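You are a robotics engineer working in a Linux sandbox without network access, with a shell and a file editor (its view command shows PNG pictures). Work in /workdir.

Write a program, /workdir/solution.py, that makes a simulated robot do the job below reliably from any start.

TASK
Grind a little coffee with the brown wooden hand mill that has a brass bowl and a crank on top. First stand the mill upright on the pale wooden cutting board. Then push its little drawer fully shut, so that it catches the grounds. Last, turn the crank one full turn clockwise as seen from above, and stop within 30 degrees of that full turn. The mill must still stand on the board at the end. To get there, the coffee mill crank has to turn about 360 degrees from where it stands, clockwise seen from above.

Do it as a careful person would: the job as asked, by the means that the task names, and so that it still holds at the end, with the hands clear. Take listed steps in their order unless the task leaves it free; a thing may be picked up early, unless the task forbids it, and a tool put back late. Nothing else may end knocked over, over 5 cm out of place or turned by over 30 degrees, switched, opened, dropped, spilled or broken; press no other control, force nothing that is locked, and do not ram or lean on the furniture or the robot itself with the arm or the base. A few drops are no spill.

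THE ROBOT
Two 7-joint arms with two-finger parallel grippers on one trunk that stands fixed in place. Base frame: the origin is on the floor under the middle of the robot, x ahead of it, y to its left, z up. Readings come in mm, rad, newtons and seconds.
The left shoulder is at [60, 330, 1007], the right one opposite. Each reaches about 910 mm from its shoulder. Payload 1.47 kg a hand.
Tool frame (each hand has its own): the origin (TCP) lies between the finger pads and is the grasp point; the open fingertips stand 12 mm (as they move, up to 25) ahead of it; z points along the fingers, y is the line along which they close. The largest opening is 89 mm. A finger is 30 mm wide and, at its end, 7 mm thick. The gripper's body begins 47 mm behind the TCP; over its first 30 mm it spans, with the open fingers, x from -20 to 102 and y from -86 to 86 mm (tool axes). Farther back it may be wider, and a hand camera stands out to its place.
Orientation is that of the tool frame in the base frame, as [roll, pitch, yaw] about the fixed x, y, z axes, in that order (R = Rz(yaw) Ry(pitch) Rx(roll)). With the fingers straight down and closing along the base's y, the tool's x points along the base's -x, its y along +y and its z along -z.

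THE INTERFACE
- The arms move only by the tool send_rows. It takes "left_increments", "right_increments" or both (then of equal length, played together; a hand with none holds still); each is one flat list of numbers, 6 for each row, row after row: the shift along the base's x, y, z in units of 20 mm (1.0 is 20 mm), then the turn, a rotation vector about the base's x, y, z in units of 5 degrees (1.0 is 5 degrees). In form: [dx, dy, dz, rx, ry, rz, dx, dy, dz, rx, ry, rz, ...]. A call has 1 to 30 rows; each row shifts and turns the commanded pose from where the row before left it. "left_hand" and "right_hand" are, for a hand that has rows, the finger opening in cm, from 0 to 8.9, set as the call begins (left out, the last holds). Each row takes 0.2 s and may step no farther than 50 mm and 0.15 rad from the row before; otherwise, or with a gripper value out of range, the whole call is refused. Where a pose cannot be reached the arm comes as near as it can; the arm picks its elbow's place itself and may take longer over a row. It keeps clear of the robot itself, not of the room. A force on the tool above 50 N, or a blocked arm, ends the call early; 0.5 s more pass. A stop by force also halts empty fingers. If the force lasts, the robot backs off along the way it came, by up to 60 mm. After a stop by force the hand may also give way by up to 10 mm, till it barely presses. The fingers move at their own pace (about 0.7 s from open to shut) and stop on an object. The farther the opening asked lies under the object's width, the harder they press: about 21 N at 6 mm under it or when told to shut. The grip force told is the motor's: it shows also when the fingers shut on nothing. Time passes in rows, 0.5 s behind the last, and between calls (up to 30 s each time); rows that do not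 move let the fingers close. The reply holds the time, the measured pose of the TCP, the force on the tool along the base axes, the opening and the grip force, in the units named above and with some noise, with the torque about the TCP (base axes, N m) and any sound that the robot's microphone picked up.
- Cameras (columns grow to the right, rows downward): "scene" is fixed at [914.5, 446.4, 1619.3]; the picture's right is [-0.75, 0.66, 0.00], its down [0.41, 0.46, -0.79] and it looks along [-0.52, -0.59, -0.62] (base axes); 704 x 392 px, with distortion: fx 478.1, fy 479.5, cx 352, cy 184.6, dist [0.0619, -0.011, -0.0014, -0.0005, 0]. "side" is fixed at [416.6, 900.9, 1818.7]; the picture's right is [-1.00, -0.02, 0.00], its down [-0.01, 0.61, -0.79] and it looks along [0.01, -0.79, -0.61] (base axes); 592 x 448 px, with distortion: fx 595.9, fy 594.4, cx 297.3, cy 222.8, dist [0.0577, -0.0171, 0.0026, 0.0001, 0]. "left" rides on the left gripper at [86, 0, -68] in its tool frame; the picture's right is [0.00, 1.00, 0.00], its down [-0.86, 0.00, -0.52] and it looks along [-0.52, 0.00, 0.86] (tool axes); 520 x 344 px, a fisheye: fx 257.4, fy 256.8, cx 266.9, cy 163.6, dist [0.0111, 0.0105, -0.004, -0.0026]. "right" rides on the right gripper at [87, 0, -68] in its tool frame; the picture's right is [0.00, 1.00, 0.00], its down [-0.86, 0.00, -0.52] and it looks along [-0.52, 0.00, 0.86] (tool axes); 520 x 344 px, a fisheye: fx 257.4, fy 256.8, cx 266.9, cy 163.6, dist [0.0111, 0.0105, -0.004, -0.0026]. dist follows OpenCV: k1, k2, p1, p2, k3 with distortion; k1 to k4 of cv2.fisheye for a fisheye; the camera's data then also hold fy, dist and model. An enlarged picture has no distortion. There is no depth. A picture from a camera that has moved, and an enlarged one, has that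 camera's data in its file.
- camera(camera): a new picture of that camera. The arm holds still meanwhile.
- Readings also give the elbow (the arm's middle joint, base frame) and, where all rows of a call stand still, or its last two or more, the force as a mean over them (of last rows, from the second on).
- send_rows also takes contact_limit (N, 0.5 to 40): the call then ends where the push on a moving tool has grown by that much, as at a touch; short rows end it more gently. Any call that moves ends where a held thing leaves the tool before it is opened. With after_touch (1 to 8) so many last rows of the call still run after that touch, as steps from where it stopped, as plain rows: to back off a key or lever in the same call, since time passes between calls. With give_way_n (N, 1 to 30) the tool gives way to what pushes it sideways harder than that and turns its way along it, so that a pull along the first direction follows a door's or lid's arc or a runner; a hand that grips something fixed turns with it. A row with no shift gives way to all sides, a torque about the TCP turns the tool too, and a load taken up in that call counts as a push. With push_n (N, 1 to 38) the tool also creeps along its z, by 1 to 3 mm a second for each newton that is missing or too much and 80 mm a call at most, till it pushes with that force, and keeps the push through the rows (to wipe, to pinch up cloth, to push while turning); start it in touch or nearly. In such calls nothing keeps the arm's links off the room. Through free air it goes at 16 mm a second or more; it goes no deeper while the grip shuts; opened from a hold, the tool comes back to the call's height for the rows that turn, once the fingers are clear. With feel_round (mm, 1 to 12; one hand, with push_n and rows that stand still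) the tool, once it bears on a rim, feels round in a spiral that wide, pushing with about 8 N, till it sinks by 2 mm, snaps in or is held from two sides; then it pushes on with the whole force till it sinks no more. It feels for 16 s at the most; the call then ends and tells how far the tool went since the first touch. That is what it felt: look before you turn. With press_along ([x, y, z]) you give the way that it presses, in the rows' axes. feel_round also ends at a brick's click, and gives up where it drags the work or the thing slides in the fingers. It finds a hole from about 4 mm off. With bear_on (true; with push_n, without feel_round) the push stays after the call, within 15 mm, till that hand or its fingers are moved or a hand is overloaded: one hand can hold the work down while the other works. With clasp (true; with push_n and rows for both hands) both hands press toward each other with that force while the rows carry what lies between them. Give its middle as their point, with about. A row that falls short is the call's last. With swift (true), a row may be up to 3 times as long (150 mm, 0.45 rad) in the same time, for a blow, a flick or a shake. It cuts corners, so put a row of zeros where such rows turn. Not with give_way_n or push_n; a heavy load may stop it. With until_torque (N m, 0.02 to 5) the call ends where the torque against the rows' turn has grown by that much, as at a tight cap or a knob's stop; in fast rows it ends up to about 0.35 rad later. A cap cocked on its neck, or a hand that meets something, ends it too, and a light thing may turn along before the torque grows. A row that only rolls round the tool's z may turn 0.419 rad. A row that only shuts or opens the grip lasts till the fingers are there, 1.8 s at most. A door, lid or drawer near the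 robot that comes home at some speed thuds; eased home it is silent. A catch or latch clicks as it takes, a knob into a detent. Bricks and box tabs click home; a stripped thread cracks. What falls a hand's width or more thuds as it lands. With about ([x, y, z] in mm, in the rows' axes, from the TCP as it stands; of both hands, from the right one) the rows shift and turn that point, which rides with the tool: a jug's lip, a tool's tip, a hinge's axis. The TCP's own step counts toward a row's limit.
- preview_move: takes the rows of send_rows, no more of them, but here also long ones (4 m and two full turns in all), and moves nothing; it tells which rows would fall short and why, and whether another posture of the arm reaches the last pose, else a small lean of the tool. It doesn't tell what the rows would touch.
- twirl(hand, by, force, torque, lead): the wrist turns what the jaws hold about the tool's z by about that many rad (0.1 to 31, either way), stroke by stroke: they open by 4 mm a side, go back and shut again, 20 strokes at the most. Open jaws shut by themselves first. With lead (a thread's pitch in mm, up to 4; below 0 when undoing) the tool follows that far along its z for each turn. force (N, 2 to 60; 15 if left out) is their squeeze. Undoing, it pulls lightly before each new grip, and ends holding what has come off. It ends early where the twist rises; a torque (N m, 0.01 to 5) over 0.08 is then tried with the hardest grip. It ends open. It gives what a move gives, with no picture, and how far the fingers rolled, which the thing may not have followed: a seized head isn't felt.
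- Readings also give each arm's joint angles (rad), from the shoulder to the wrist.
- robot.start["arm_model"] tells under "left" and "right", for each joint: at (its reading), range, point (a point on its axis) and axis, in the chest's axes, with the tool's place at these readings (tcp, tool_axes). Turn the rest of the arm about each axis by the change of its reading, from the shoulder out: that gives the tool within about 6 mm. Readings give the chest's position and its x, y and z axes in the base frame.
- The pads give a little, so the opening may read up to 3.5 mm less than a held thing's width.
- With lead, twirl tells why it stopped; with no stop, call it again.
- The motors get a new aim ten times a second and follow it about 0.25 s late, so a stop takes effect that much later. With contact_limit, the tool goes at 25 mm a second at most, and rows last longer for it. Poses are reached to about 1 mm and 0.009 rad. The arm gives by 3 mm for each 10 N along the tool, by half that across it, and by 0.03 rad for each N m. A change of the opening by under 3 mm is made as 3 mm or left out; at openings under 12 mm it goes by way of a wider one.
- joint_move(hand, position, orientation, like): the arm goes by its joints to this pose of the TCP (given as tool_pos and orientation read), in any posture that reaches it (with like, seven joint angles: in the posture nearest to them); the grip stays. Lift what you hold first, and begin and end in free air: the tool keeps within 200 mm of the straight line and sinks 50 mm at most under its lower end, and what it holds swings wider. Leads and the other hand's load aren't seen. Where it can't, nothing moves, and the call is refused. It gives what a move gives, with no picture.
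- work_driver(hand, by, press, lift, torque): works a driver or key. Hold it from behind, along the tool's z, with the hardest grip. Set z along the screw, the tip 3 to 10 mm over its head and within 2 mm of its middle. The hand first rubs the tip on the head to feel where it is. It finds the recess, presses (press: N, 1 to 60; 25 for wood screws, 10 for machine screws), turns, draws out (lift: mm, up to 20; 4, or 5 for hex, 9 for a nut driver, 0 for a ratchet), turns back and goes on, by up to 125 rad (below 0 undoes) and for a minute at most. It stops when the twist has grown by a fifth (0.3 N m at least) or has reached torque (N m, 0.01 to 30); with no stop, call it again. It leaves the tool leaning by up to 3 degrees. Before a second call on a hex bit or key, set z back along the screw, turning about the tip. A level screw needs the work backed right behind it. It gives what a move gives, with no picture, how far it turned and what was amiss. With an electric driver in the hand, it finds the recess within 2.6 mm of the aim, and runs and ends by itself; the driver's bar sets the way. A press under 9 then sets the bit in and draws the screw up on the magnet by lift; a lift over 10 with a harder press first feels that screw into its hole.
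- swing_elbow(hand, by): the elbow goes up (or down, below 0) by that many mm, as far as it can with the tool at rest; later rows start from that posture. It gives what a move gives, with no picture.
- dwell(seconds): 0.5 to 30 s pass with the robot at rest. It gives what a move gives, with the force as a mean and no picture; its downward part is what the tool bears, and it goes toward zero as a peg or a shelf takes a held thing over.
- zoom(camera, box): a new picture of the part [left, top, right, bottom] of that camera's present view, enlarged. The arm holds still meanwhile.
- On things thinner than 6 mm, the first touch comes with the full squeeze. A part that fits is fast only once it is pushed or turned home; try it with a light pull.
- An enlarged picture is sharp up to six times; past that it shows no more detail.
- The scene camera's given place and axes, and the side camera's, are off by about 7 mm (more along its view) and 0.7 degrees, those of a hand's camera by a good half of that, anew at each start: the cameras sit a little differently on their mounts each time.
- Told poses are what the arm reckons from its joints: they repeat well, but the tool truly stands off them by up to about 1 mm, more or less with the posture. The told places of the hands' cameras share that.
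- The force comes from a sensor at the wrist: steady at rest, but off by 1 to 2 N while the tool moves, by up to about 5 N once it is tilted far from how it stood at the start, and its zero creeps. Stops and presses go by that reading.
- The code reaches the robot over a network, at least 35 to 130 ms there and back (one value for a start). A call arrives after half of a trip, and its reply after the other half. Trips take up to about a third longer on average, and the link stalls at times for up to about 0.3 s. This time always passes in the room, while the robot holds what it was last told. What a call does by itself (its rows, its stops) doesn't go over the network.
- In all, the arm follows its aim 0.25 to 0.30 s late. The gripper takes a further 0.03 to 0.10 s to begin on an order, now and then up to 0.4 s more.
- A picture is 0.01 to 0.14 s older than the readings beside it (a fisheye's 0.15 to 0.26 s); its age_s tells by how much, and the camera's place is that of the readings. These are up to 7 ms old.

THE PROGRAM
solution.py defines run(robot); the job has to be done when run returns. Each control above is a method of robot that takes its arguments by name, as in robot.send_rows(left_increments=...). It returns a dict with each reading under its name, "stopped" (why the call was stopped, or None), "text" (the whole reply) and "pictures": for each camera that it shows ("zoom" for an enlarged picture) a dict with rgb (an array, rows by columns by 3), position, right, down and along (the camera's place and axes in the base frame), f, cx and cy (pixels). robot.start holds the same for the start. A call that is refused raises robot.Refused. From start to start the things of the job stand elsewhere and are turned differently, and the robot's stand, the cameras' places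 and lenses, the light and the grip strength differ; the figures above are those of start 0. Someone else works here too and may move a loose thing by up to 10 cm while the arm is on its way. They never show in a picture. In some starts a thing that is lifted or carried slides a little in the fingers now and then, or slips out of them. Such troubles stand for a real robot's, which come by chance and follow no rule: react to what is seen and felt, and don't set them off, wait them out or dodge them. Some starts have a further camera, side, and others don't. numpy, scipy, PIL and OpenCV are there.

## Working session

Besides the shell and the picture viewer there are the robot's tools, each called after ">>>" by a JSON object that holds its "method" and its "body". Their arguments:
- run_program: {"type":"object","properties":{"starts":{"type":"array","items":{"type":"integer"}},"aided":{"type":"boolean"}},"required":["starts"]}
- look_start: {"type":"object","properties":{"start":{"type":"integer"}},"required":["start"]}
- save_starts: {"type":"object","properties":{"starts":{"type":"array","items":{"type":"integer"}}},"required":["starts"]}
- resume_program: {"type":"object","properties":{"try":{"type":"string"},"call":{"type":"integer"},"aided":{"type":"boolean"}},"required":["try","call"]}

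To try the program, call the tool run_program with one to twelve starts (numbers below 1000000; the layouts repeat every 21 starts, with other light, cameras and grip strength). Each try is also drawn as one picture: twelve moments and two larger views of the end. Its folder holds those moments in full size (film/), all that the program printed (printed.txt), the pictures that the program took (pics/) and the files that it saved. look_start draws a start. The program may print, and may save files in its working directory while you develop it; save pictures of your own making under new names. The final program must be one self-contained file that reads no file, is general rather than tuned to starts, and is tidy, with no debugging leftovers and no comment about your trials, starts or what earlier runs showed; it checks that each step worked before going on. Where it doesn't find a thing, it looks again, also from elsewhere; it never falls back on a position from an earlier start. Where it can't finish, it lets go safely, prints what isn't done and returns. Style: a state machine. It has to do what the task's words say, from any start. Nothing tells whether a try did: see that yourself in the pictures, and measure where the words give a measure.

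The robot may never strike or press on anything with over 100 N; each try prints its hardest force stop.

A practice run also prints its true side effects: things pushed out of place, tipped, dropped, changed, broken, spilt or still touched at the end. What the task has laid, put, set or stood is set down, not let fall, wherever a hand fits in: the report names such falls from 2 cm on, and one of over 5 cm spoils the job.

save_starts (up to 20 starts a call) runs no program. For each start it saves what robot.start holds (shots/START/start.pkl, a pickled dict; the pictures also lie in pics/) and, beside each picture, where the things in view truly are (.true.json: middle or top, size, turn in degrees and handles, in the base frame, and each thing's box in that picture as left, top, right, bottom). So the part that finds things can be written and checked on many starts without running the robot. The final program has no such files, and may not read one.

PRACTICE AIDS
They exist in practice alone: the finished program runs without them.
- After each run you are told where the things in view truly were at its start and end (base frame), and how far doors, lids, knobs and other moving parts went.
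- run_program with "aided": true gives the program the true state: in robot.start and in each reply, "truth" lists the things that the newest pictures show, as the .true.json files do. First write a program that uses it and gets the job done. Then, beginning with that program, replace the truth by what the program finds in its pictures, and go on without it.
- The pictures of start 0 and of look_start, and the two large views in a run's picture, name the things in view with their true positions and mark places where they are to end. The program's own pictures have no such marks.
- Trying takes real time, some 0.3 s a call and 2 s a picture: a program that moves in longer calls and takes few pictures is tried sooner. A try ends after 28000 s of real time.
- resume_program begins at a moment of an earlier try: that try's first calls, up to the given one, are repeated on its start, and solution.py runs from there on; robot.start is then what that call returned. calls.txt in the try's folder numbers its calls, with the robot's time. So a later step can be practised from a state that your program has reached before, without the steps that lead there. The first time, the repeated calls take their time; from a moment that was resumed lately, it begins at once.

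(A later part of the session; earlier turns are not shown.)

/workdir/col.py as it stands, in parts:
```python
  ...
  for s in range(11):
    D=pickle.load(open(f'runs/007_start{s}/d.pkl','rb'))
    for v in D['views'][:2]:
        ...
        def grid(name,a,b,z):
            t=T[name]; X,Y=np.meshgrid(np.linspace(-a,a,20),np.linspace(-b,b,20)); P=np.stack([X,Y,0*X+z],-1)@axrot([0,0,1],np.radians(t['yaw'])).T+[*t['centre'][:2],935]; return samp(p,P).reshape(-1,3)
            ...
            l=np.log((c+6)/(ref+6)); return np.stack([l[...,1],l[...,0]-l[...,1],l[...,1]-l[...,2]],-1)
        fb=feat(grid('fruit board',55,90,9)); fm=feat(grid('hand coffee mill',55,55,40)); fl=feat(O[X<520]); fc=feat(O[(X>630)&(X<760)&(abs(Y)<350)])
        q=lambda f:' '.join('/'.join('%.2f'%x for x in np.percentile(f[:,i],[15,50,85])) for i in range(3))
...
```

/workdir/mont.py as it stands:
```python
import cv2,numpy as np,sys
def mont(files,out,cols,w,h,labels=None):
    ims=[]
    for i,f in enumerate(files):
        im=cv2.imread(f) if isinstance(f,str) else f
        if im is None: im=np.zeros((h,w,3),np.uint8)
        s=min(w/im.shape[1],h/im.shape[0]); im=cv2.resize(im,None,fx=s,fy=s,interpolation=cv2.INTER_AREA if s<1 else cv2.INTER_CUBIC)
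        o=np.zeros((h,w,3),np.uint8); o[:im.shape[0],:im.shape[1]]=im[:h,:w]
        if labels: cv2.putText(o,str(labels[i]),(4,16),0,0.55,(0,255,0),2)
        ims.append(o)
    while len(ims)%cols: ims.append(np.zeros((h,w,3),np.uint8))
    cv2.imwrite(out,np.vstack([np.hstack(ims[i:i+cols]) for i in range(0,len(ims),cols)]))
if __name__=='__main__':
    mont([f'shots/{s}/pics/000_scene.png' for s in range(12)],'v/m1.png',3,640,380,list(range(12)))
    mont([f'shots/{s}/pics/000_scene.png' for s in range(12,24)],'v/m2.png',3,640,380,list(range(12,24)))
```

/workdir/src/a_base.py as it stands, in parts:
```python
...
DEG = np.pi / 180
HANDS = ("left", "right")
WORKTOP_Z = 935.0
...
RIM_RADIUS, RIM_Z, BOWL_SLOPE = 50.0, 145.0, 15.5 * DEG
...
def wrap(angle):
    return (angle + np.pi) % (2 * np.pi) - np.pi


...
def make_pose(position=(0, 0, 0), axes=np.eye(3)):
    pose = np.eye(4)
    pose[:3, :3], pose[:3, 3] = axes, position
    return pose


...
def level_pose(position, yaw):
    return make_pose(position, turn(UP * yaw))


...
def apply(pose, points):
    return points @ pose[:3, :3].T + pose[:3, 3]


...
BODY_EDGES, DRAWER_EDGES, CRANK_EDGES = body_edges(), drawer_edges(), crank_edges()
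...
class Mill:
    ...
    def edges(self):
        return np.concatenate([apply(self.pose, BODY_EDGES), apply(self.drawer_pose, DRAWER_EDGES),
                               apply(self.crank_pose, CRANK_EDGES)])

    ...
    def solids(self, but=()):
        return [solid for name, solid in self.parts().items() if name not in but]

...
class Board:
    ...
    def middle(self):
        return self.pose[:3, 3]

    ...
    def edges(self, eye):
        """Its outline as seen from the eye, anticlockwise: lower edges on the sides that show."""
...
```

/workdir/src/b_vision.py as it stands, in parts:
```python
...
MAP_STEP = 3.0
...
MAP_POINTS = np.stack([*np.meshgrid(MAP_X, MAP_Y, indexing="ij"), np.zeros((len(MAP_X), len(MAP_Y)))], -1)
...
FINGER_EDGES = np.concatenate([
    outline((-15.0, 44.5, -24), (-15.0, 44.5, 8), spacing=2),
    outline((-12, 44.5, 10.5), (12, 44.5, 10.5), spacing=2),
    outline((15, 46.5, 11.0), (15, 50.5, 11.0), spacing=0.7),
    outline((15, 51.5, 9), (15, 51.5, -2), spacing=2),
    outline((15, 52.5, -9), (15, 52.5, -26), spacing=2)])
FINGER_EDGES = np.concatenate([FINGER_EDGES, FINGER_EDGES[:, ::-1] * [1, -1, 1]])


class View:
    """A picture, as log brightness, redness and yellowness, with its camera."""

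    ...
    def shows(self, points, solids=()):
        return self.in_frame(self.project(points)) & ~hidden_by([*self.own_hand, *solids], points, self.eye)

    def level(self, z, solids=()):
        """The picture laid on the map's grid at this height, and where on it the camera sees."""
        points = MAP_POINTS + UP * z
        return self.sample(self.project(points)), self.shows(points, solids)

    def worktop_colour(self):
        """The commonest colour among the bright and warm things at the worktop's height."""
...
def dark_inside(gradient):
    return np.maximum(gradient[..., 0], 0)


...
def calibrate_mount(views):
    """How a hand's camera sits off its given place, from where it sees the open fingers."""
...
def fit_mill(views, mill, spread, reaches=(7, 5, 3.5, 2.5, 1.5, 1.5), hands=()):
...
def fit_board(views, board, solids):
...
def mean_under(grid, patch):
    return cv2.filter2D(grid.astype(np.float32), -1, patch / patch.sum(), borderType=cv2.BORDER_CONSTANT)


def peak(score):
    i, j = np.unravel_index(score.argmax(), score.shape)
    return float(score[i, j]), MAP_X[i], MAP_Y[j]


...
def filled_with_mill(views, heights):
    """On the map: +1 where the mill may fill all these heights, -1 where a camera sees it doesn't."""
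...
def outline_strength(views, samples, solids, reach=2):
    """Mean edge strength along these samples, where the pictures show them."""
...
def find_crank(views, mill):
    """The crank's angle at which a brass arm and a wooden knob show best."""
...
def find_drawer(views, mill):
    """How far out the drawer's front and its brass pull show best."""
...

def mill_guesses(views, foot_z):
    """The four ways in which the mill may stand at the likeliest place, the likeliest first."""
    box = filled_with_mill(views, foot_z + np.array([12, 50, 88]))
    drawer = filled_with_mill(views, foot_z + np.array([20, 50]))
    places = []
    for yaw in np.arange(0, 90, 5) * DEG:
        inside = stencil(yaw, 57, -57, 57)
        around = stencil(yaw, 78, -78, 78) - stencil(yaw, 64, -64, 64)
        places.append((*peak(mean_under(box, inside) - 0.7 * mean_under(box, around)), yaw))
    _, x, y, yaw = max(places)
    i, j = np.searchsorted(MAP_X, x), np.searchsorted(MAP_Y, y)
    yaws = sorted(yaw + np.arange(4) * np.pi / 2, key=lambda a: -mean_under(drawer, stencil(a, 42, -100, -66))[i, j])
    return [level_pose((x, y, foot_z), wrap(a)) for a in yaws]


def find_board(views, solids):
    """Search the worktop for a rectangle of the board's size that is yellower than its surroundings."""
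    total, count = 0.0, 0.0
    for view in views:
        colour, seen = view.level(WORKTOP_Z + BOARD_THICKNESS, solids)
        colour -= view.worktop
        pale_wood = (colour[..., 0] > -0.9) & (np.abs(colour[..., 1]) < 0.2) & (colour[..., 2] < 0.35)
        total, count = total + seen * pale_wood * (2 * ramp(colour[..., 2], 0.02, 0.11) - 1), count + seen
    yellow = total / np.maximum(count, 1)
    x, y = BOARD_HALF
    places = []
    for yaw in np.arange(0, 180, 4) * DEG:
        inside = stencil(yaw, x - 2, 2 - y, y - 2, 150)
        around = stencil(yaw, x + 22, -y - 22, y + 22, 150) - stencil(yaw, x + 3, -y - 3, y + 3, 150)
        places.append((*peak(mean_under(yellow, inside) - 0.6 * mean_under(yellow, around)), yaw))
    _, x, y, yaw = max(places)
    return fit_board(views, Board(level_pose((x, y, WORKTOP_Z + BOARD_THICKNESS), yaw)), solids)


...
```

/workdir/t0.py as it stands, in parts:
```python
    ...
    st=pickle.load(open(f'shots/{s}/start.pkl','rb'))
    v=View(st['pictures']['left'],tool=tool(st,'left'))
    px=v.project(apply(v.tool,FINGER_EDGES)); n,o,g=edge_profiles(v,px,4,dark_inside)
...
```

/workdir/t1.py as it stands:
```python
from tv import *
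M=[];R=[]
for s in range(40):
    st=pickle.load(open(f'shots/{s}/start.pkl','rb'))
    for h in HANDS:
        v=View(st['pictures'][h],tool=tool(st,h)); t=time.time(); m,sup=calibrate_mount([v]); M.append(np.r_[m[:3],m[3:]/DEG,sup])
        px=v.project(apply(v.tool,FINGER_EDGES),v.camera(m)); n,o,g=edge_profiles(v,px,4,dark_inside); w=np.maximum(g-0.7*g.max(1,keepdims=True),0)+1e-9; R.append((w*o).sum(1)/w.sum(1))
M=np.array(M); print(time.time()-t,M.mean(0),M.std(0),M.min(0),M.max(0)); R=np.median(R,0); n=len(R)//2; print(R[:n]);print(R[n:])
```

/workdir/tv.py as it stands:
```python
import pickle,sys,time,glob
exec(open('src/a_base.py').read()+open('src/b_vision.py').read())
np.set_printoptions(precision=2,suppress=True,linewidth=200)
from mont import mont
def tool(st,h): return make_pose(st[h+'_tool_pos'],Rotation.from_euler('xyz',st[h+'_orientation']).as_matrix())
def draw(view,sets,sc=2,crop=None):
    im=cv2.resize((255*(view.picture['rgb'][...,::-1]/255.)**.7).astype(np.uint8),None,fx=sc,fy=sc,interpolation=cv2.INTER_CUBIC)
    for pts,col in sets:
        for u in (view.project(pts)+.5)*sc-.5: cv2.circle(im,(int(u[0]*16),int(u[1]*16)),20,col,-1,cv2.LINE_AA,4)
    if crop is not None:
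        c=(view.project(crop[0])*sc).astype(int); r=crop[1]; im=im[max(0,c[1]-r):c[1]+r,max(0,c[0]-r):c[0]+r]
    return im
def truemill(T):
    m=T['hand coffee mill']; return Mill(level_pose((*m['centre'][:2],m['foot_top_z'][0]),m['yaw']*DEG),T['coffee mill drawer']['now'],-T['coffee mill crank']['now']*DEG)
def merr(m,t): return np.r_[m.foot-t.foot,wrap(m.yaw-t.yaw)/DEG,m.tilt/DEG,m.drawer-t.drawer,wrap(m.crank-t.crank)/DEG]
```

View /workdir/v/a.png

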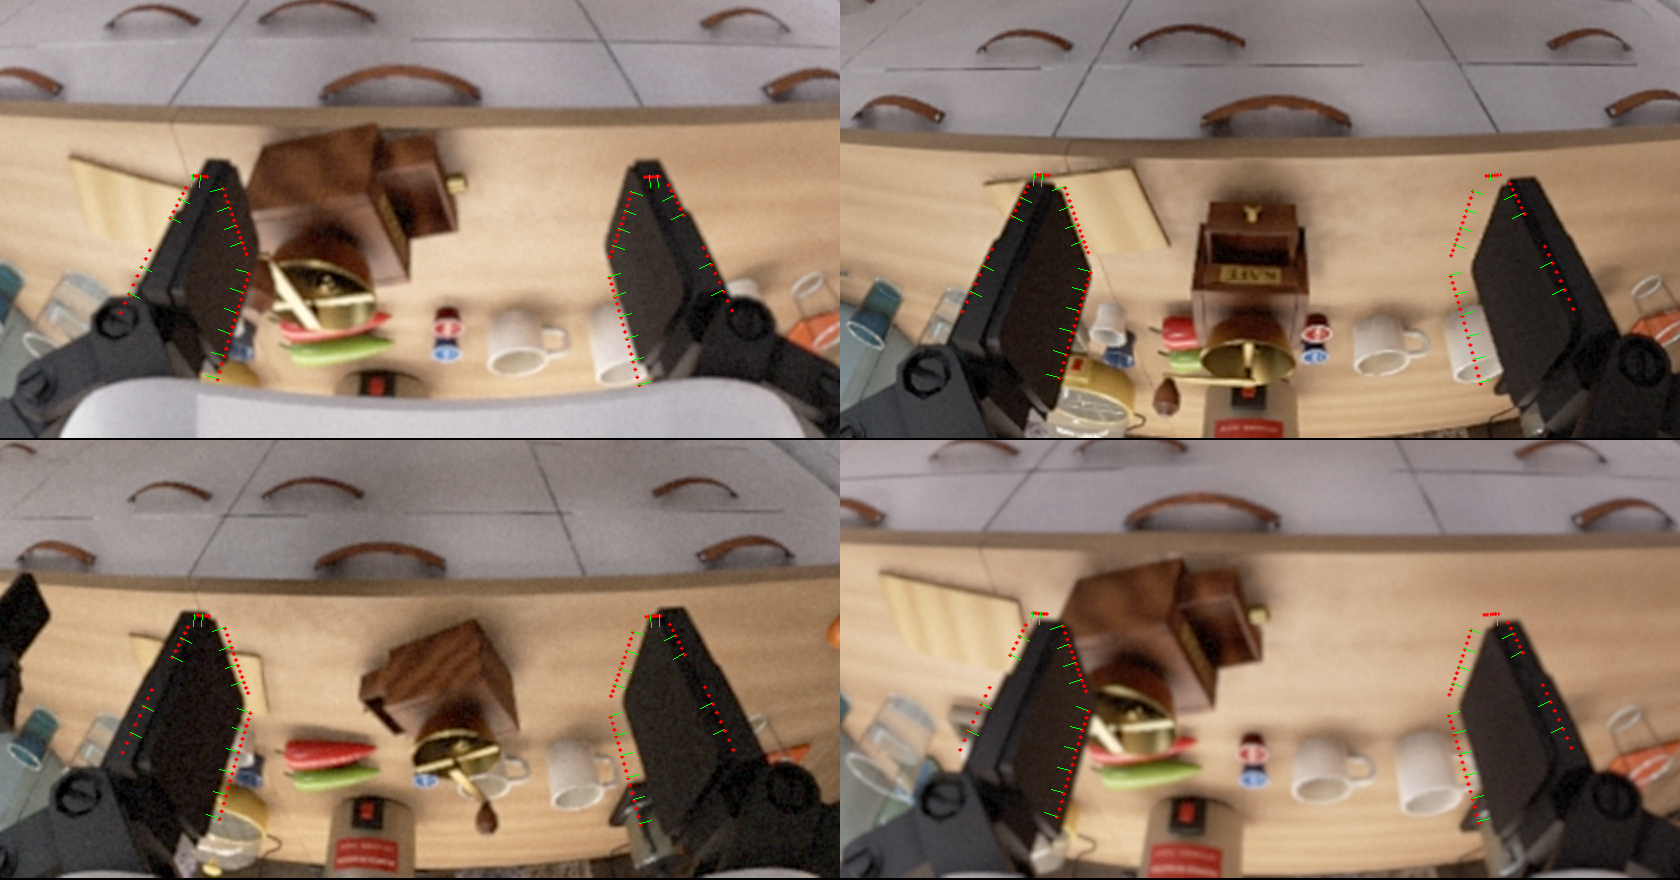

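```bash
cd /workdir && sed -i 's/return np.maximum(gradient\[..., 0\], 0)/return np.maximum(-gradient[..., 0], 0)/' src/b_vision.py && python t1.py
```

```text
0.3920481204986572 [-0.66  0.47  0.6   0.    0.01  0.03  0.96] [2.26 2.31 4.97 0.01 0.01 0.07 0.04] [ -6.61  -5.2  -10.25  -0.01  -0.03  -0.11   0.84] [ 4.33  5.81 13.8   0.02  0.04  0.18  1.  ]
[ 0.7   0.65  0.62  0.61  0.65  0.64  0.72  0.66  0.64  0.63  0.53  0.49  0.38  0.41  0.52  0.51 -0.53 -0.57 -0.58 -0.56 -0.58 -0.56 -0.58 -0.6  -0.61 -0.61 -0.73 -0.65  0.57  0.51  0.5   0.5   0.49
  0.49  0.04  0.02  0.03  0.   -0.01 -0.01 -0.01 -0.03 -0.11 -0.14 -0.12 -0.16 -0.15 -0.16]
[ 0.74  0.77  0.77  0.74  0.76  0.78  0.75  0.86  0.82  0.86  0.88  0.91  0.9   0.94  0.98  1.03 -0.17 -0.23 -0.23 -0.22 -0.22 -0.26 -0.29 -0.31 -0.33 -0.35 -0.41 -0.3   0.66  0.63  0.56  0.61  0.68
  0.8   0.35  0.35  0.38  0.34  0.38  0.35  0.41  0.31  0.26  0.23  0.1   0.04 -0.03 -0.04]
```

```bash
cd /workdir
cat > t2.py <<'EOF'
from tv import *
ims=[]
for s in range(11):
    d=pickle.load(open(f'runs/007_start{s}/d.pkl','rb')); st=d['start']; V=d['views']
    T={}
    for v in V: T.update(v['truth'])
    tm=truemill(T)
    mounts={}
    for h,v in zip(HANDS,V):
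        a=View(st['pictures'][h],tool=tool(st,h)); b=View(v['pic'],tool=make_pose(*v['pose']))
        mounts[h],sup=calibrate_mount([a,b])
    views=[View(v['pic'],mounts[v['h']],make_pose(*v['pose'])) for v in V]
    for v in views[:2]: v.worktop=v.worktop_colour()
    views[2].worktop=views[1].worktop; views[3].worktop=views[0].worktop
    t=time.time()
    g=mill_guesses(views[:2],WORKTOP_Z)
    print(s,'guess',merr(Mill(g[0],50,0),tm)[:4],round(time.time()-t,2),mounts['left'][:3],mounts['right'][:3])
    m=Mill(g[0],50,0)
    for name,vs in (('both',views[:2]),('L',views[:1]),('R',views[1:2]),('zoom',views[3:])):
        t=time.time()
        m1,sup=fit_mill(vs,m,[10,10,1e-3,1e-5,1e-5,.1,10,.2])
        print('   ',name,merr(m1,tm),round(sup,2),round(time.time()-t,2))
    ims.append(draw(views[3],[(tm.edges()[views[3].shows(tm.edges()[:,0],tm.solids()),0],(0,255,0))],1))
    b,sup=find_board(views[:2],m1.solids()); tb=T['fruit board']
    b2,sup2=fit_board(views[2:3],b,m1.solids())
    print('    board',b.middle[:2]-tb['centre'][:2],round((b.yaw/DEG-tb['yaw']+90)%180-90,1),round(sup,2),b2.middle[:2]-tb['centre'][:2],round((b2.yaw/DEG-tb['yaw']+90)%180-90,1),round(sup2,2))
mont(ims,'v/a.png',4,420,420)
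EOF
python t2.py
```

```text
0 guess [-1. -1.  0. -0.] 1.12 [-1.17  2.82 -5.87] [-0.57  1.01 11.03]
    both [ 0.39  0.07 -0.   -0.23  0.    3.91 -1.76] 0.59 0.08
    L [-2.04  2.34 -0.   -1.53  0.    1.17  1.79] 0.61 0.04
    R [ 0.89 -1.02 -0.    0.14  0.   -2.25 -2.45] 0.78 0.04
    zoom [-2.3   1.08 -0.   -0.68  0.    1.36  1.19] 0.61 0.05
    board [1.68 0.68] 0.1 0.59 [ 0.49 -1.3 ] 0.1 0.86
1 guess [-3. 13.  0.  8.] 0.75 [-1.17  1.66  0.24] [-1.3   0.46  2.12]
    both [  0.37   0.19  -0.     0.26   0.   -12.99  16.63] 0.59 0.05
    L [-0.02  0.42 -0.    0.24  0.   -5.1  16.78] 0.68 0.02
    R [  0.75  -0.38  -0.     1.55   0.   -14.13  15.28] 0.55 0.03
    zoom [-4.23  2.6  -0.    5.44  0.   -4.67  8.87] 0.34 0.04
    board [1.45 0.91] -0.0 0.94 [ 0.48 -1.03] -0.2 0.94
2 guess [-30.  21.   0. 152.] 0.91 [-1.38  1.5  -0.7 ] [0.53 2.94 3.09]
    both [-30.4   25.36   0.   153.63   0.    -8.56  -7.61] 0.28 0.07
    L [-30.01  26.34   0.   153.66   0.     1.55  -8.8 ] 0.35 0.04
    R [-27.16  19.17  -0.   153.39   0.   -15.24 -10.35] 0.26 0.04
    zoom [-29.    24.01  -0.   152.81   0.     1.63  -2.73] 0.31 0.04
    board [2.94 1.29] -0.1 0.87 [ 1.7  -0.22] -0.2 0.92
3 guess [-40.   0.   0. 138.] 1.0 [-3.    0.57  8.63] [-2.28 -0.22  0.02]
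    both [-42.04   1.5   -0.   138.61   0.     5.95   0.45] 0.27 0.06
    L [-39.57   0.22  -0.   139.56   0.     9.07   2.81] 0.26 0.02
    R [-42.37   0.7    0.   137.95   0.     5.23  -3.54] 0.28 0.03
    zoom [-40.31   0.47  -0.   137.36   0.     5.37   3.84] 0.3 0.03
    board [ 1.54 -0.31] 0.1 0.91 [ 1.53 -1.95] -0.1 0.96
4 guess [0. 1. 0. 2.] 0.79 [-1.69 -0.56  3.47] [ 3.62 -2.77 13.4 ]
    both [-0.59 -1.05 -0.   -0.    0.   -4.28 -0.34] 0.68 0.05
    L [-1.5  -0.89 -0.   -0.23  0.   -0.18  0.42] 0.61 0.03
    R [ 0.88  1.91 -0.    0.21  0.   -3.51 -0.17] 0.77 0.02
    zoom [-1.71 -1.15 -0.    0.03  0.    0.32  0.05] 0.75 0.03
    board [1.27 0.35] -0.3 0.83 [ 0.94 -1.12] -0.3 0.92
5 guess [-3. -3.  0. -2.] 0.71 [-1.07  2.75  6.81] [-1.39 -3.77  2.21]
    both [-1.65 -0.3  -0.    0.49  0.   -2.3  -1.19] 0.56 0.05
    L [-1.63 -0.37 -0.    0.21  0.   -6.   -0.61] 0.64 0.04
    R [ 1.31 -6.15 -0.   -1.21  0.   -7.5   4.57] 0.58 0.04
    zoom [-2.2  -0.58 -0.    0.34  0.   -1.73 -0.41] 0.75 0.03
    board [-1.66 -0.4 ] 0.3 0.78 [-2.95 -3.38] 0.4 0.82
6 guess [-37. -28.   0. 175.] 0.69 [-3.33 -0.9   0.15] [-4.87 -2.59 -5.02]
    both [-31.42 -26.38  -0.   176.86   0.    -0.75   6.99] 0.33 0.05
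    L [-31.02 -27.81  -0.   179.86   0.    -8.56   3.65] 0.4 0.03
    R [-32.3  -26.35   0.   170.27   0.    -6.36   2.8 ] 0.36 0.02
    zoom [ -32.9   -28.3     0.   -179.84    0.     -7.34    1.93] 0.38 0.03
    board [1.31 0.42] -0.2 0.92 [ 0.35 -0.57] -0.0 0.89
7 guess [ 1. -4.  0. -3.] 0.71 [-2.98 -0.24  3.2 ] [ 0.39 -2.35  0.75]
    both [-0.59 -1.5  -0.   -0.33  0.   -1.27  1.18] 0.68 0.05
    L [-0.31 -1.47 -0.   -0.01  0.   -0.64  0.57] 0.81 0.03
    R [-0.98 -2.31 -0.   -1.37  0.   -2.5   2.61] 0.58 0.04
    zoom [-0.15 -1.86 -0.    0.12  0.    0.14  0.32] 0.86 0.04
    board [-0.64 -0.79] -0.3 0.91 [-0.71 -1.43] -0.4 0.77
8 guess [ -6. -43.   0. 177.] 0.76 [ 2.47  4.28 -4.81] [-1.96 -0.76 -0.9 ]
    both [  -3.5   -37.42   -0.   -179.22    0.     -3.54   -0.99] 0.41 0.05
    L [ -4.09 -37.33  -0.   178.32   0.    -3.51   1.63] 0.41 0.03
    R [  -3.8   -38.81   -0.   -178.1     0.      0.      9.14] 0.48 0.02
    zoom [  -2.72  -41.33   -0.   -178.33    0.     -0.17   -4.95] 0.41 0.02
    board [0.7  1.23] 0.3 0.86 [-0.88  0.28] 0.5 0.98
9 guess [ 0. -1.  0. -1.] 0.7 [-2.43 -0.5   2.46] [0.15 1.85 4.61]
    both [ 0.53  1.66 -0.   -2.18  0.   -1.32  1.7 ] 0.6 0.06
    L [ 0.35  1.88 -0.   -3.05  0.   -1.3   3.12] 0.58 0.03
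    R [ 0.68  0.54 -0.   -0.95  0.    2.32 -0.93] 0.67 0.02
    zoom [ 0.33  0.87 -0.   -1.36  0.   -1.15  1.49] 0.6 0.03
    board [0.71 2.46] -0.4 0.8 [-0.64  1.44] -0.5 0.68
10 guess [-43. -30.   0. 179.] 0.78 [-4.43  0.38  2.46] [ 1.83  1.77 -4.81]
    both [-40.65 -27.75  -0.   177.32   0.     0.44   3.62] 0.28 0.05
    L [ -39.22  -32.01   -0.   -176.92    0.      2.41   -3.33] 0.31 0.03
    R [-41.59 -31.3    0.   175.24   0.    10.72  -2.57] 0.25 0.03
    zoom [ -38.14  -28.51   -0.   -178.49    0.     -1.73    0.12] 0.33 0.03
    board [0.33 0.67] 0.3 0.9 [-0.22 -0.71] 0.4 0.93
```

View /workdir/v/a.png

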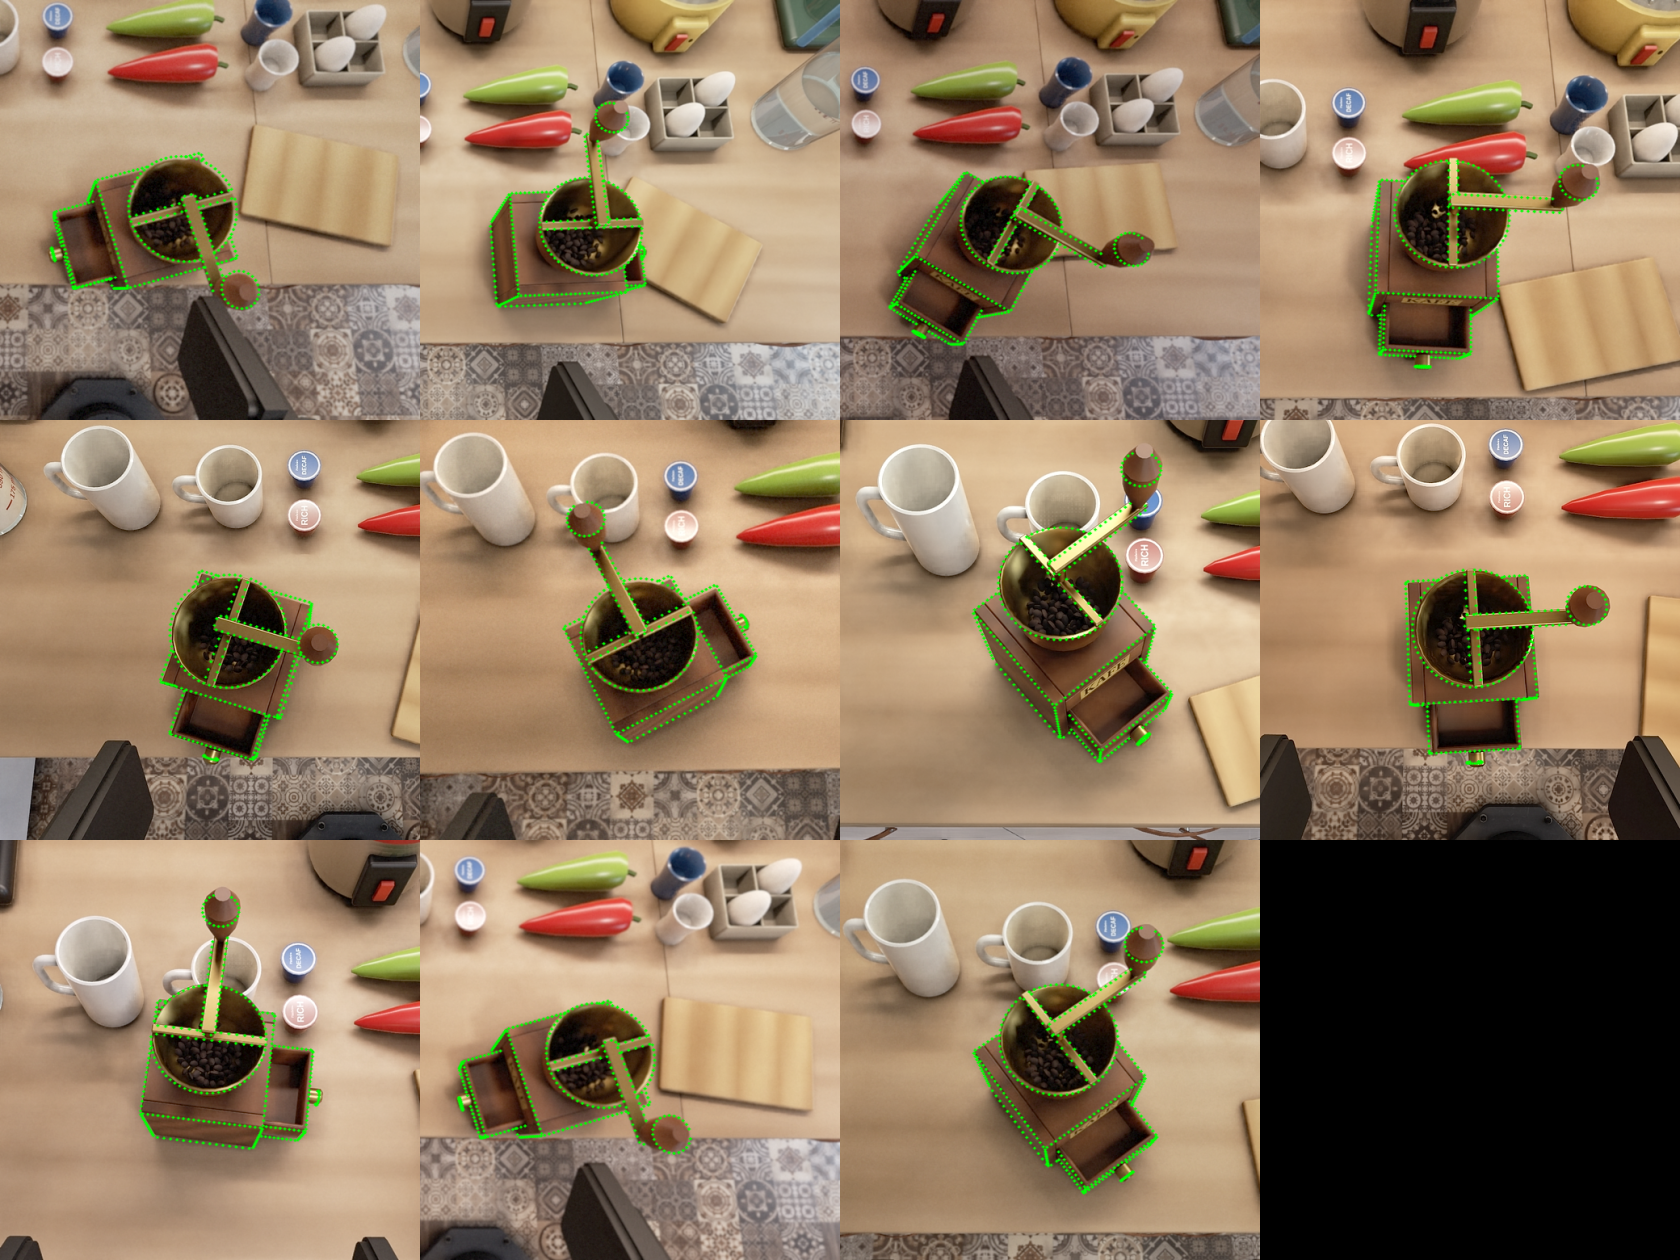

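```bash
cd /workdir && python - <<'EOF'
s=open('src/b_vision.py').read()
a=s.index('def mill_guesses'); b=s.index('def find_board')
s=s[:a]+'''def rim_places(views, foot_z, count=3):
    """The likeliest places of the mill: a ring at the rim's height, with a dark body under it."""
    ticks = np.arange(-60, 61, MAP_STEP)
    offset = ticks[:, None] + 1j * ticks + 1e-6
    ring = np.exp(-0.5 * ((np.abs(offset) - RIM_RADIUS) / 2.5) ** 2)
    ring = ring / ring.sum() * (offset / np.abs(offset)) ** 2
    score = 0.5 * mean_under(filled_with_mill(views, foot_z + np.array([12, 50, 88, 140])), np.abs(offset) < 45)
    for view in views:
        colour, seen = view.level(foot_z + RIM_Z)
        slope = np.gradient(colour, axis=0) + 1j * np.gradient(colour, axis=1)
        across = seen * (slope ** 2).sum(-1) / ((np.abs(slope) ** 2).sum(-1) + 0.01)
        score += (cv2.filter2D(across.real, -1, ring.real) + cv2.filter2D(across.imag, -1, ring.imag)) / len(views)
    places = []
    for _ in range(count):
        _, x, y = peak(score)
        places.append(np.array([x, y, foot_z]))
        score[np.hypot(MAP_POINTS[..., 0] - x, MAP_POINTS[..., 1] - y) < 15] = -np.inf
    return places


def mill_at(views, foot):
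    """The mill that best explains the pictures if it stands at about this place."""
    def body_merit(yaw):
        mill = Mill(level_pose(foot, yaw), 0.0, 0.0)
        return outline_strength(views, apply(mill.pose, BODY_EDGES), mill.solids(but=("drawer", "pull", "arm", "knob")))

    yaw = max(np.arange(0, 90, 4) * DEG, key=body_merit)
    crank = find_crank(views, Mill(level_pose(foot, 0.0), 0.0, 0.0))
    fits = []
    for yaw in yaw + np.arange(4) * np.pi / 2:
        mill = Mill(level_pose(foot, yaw), 0.0, wrap(crank - yaw))
        fits.append(fit_mill(views, replace(mill, drawer=find_drawer(views, mill)), STANDING))
    return max(fits, key=lambda fit: fit[1])


'''+s[b:]
s=s.replace('''FINGER_EDGES = np.concatenate([FINGER_EDGES, FINGER_EDGES[:, ::-1] * [1, -1, 1]])
''','''FINGER_EDGES = np.concatenate([FINGER_EDGES, FINGER_EDGES[:, ::-1] * [1, -1, 1]])

# How far a fit may move the mill: shift (3), rotation (3), drawer and crank.
STANDING = (8, 8, 1, 1e-4, 1e-4, 0.1, 6, 0.15)
''')
s=s.replace("return cv2.filter2D(grid.astype(np.float32), -1, patch / patch.sum(), borderType=cv2.BORDER_CONSTANT)","return cv2.filter2D(grid.astype(float), -1, patch / patch.sum(), borderType=cv2.BORDER_CONSTANT)")
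open('src/b_vision.py','w').write(s)
EOF
cat > cache7.py <<'EOF'
from tv import *
D=[]
for s in range(11):
    d=pickle.load(open(f'runs/007_start{s}/d.pkl','rb')); st=d['start']; V=d['views']
    T={}
    for v in V: T.update(v['truth'])
    mounts={}
    for h,v in zip(HANDS,V):
        a=View(st['pictures'][h],tool=tool(st,h)); b=View(v['pic'],tool=make_pose(*v['pose']))
        mounts[h],sup=calibrate_mount([a,b])
    D.append((st,V,T,mounts))
pickle.dump(D,open('c7.pkl','wb'))
EOF
python cache7.py
cat >> tv.py <<'EOF'
def load7():
    for s,(st,V,T,mounts) in enumerate(pickle.load(open('c7.pkl','rb'))):
        views=[View(v['pic'],mounts[v['h']],make_pose(*v['pose'])) for v in V]
        for v in views[:2]: v.worktop=v.worktop_colour()
        views[2].worktop=views[1].worktop; views[3].worktop=views[0].worktop
        yield s,st,views,T
EOF
cat > t2.py <<'EOF'
from tv import *
for s,st,views,T in load7():
    tm=truemill(T)
    for name,vs in (('both',views[:2]),('L',views[:1]),('R',views[1:2])):
        t=time.time()
        P=rim_places(vs,WORKTOP_Z); t1=time.time()
        m,sup=mill_at(vs,P[0])
        print(s,name,[ (p-tm.foot)[:2].round() .tolist()for p in P],merr(m,tm),round(sup,2),round(t1-t,2),round(time.time()-t1,2))
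EOF
python t2.py
```

```text
0 both [[-1.0, 2.0], [-16.0, 2.0], [-7.0, -13.0]] [ 0.39  0.74 -1.15 -0.27  0.    3.17 -1.15] 0.62 0.87 1.36
0 L [[-4.0, 5.0], [-16.0, 35.0], [-25.0, 47.0]] [ -1.83   2.11  -0.89 -91.08   0.   -50.    91.48] 0.65 0.39 0.66
0 R [[-1.0, -1.0], [-7.0, -31.0], [-16.0, -19.0]] [ 1.04 -0.56 -0.73  0.13  0.   -1.   -2.62] 0.82 0.31 0.53
1 both [[0.0, 1.0], [-12.0, -8.0], [-18.0, 13.0]] [  0.55   0.15   0.33  90.07   0.   -39.26 -89.64] 0.66 0.57 0.85
1 L [[0.0, 1.0], [-18.0, 16.0], [-9.0, 28.0]] [  0.35  -0.01  -0.29  90.13   0.   -38.83 -90.97] 0.73 0.3 0.46
1 R [[0.0, 1.0], [-9.0, -38.0], [-15.0, -17.0]] [   1.28    0.14   -0.39  179.7     0.    -23.34 -177.57] 0.65 0.27 0.46
2 both [[0.0, 0.0], [12.0, 9.0], [-9.0, 15.0]] [   1.37    0.2    -0.95  179.51    0.    -55.1  -179.11] 0.66 0.62 0.88
2 L [[0.0, 0.0], [-12.0, 18.0], [-27.0, 30.0]] [   1.54    0.14   -0.58  179.45    0.    -22.65 -179.16] 0.65 0.3 0.46
2 R [[0.0, 0.0], [-12.0, -24.0], [0.0, -15.0]] [   0.7    -0.09   -0.82 -179.83    0.    -54.59 -179.71] 0.67 0.28 0.41
3 both [[2.0, 0.0], [-25.0, 3.0], [-31.0, -12.0]] [   1.55    0.48   -1.05 -179.93    0.    -38.51 -179.06] 0.72 0.55 0.85
3 L [[2.0, 0.0], [-28.0, 21.0], [-25.0, 6.0]] [ 1.25  1.08 -0.22 -0.51  0.   -1.21  0.95] 0.66 0.27 0.45
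3 R [[2.0, 0.0], [-31.0, -24.0], [20.0, -9.0]] [   0.54   -0.65   -0.44 -179.03    0.    -38.31 -178.71] 0.71 0.28 0.46
4 both [[0.0, -2.0], [-9.0, -14.0], [6.0, -17.0]] [  -0.4    -0.8    -1.01 -179.69    0.    -49.7   179.32] 0.74 0.57 0.89
4 L [[-3.0, 1.0], [-48.0, 4.0], [-6.0, -14.0]] [-1.52 -0.64 -1.05 -0.33  0.   -0.07  0.79] 0.66 0.36 0.52
4 R [[0.0, -2.0], [-3.0, -44.0], [9.0, -17.0]] [  1.04   2.61  -0.36 -89.8    0.    18.03  89.84] 0.81 0.33 0.47
5 both [[0.0, 0.0], [0.0, -15.0], [-6.0, -36.0]] [-1.17 -0.29 -2.4   0.33  0.   -3.75 -0.46] 0.57 0.65 1.04
5 L [[-3.0, 0.0], [-18.0, 0.0], [-6.0, -36.0]] [ -1.6   -0.37  -0.56  89.62   0.   -19.81 -90.01] 0.68 0.37 0.69
5 R [[0.0, -6.0], [9.0, -60.0], [9.0, -18.0]] [ 1.95 -8.45 -0.14  0.43  0.   -9.57  4.79] 0.6 0.38 0.72
6 both [[2.0, 2.0], [-13.0, 2.0], [8.0, -22.0]] [   1.49    0.74   -0.85  179.07    0.    -22.52 -175.47] 0.7 0.74 1.36
6 L [[2.0, 2.0], [-37.0, -16.0], [-43.0, 5.0]] [   2.15    0.6    -0.59  178.84    0.    -23.18 -176.62] 0.67 0.39 0.64
6 R [[-1.0, 2.0], [8.0, -22.0], [-40.0, -58.0]] [   0.4     0.47   -0.6   179.62    0.      4.31 -175.41] 0.72 0.4 0.71
7 both [[1.0, -1.0], [-14.0, -1.0], [10.0, -13.0]] [  -0.17   -1.55   -1.5   179.76    0.    -42.   -179.06] 0.74 0.63 0.94
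7 L [[1.0, -1.0], [-38.0, 2.0], [-53.0, -1.0]] [  -0.18   -1.5    -0.76 -179.83    0.    -36.39 -179.55] 0.86 0.31 0.49
7 R [[1.0, -4.0], [-11.0, -34.0], [-14.0, -4.0]] [ -0.67  -1.57  -0.51 178.16   0.   -44.16 150.07] 0.67 0.31 0.46
8 both [[0.0, 2.0], [-24.0, -37.0], [-15.0, -1.0]] [ 0.73  0.11 -0.25 -0.26  0.   -5.26  0.19] 0.66 0.61 0.98
8 L [[3.0, -1.0], [-24.0, -37.0], [-42.0, 11.0]] [   2.12   -0.22   -0.43  179.81    0.    -40.71 -179.77] 0.76 0.31 0.45
8 R [[0.0, 2.0], [-27.0, -61.0], [-27.0, -31.0]] [  -0.52   -0.25   -0.24  179.96    0.     -0.58 -173.84] 0.78 0.31 0.67
9 both [[0.0, 2.0], [-15.0, 2.0], [-6.0, -13.0]] [  0.73   1.68  -0.68 -91.12   0.   -50.26  90.49] 0.64 0.88 1.21
9 L [[0.0, 2.0], [-15.0, 41.0], [-9.0, 26.0]] [  0.54   1.7   -0.77 -91.61   0.   -50.04  91.89] 0.63 0.41 0.72
9 R [[0.0, -1.0], [-15.0, -19.0], [-12.0, -34.0]] [ 0.85  0.96 -0.72 -0.91  0.    2.6  -1.08] 0.72 0.4 0.71
10 both [[-1.0, 0.0], [-16.0, -3.0], [-19.0, -21.0]] [   0.32    0.03   -0.95  179.71    0.    -28.43 -177.77] 0.7 0.6 0.79
10 L [[2.0, 0.0], [-34.0, 0.0], [-43.0, -15.0]] [  -0.21    0.1    -0.07  179.46    0.    -28.77 -177.78] 0.69 0.28 0.45
10 R [[-1.0, 0.0], [-34.0, -57.0], [-46.0, -66.0]] [  -0.3    -0.9    -0.53 -179.13    0.     -4.09 -177.45] 0.71 0.3 0.47
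```

```bash
cd /workdir && cat > t3.py <<'EOF'
from tv import *
ims=[]
for s,st,views,T in load7():
    if s not in (6,7,8): continue
    tm=truemill(T); v=views[3]
    m,sup=fit_mill([v],tm,STANDING,(3,2,1.5,1.5)); print(merr(m,tm))
    ims.append(draw(v,[],3,(m.foot+[0,0,70],420)))
    ims.append(draw(v,[(m.edges()[v.shows(m.edges()[:,0],m.solids()),0],(0,255,0))],3,(m.foot+[0,0,70],420)))
mont(ims[0::2]+ims[1::2],'v/a.png',3,600,600)
EOF
python t3.py; ls runs; ls runs/*_start7/pics | head -50
```

```text
[ 0.87 -0.23 -0.67 -0.38  0.   -0.36  1.32]
[-0.1  -1.91 -0.9   0.13  0.    0.18  0.34]
[ 1.83 -0.62 -0.9  -0.04  0.    0.06 -0.22]
003_start0
003_start1
004_start0
005_start7
006_start7
007_start0
007_start1
007_start10
007_start2
007_start3
007_start4
007_start5
007_start6
007_start7
007_start8
007_start9
runs/005_start7/pics:
000_left.json
000_left.png
000_right.json
000_right.png
000_scene.json
000_scene.png
000_side.json
000_side.png
005_left.json
005_left.png
006_zoom.json
006_zoom.png
012_zoom.json
012_zoom.png
020_zoom.json
020_zoom.png
028_zoom.json
028_zoom.png
037_zoom.json
037_zoom.png
045_zoom.json
045_zoom.png
047_zoom.json
047_zoom.png
060_zoom.json
060_zoom.png
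068_zoom.json
068_zoom.png
075_zoom.json
075_zoom.png
078_zoom.json
078_zoom.png

runs/006_start7/pics:
000_left.json
000_left.png
000_right.json
000_right.png
000_scene.json
000_scene.png
000_side.json
000_side.png
013_zoom.json
013_zoom.png
017_zoom.json
017_zoom.png
022_zoom.json
022_zoom.png
024_zoom.json
```

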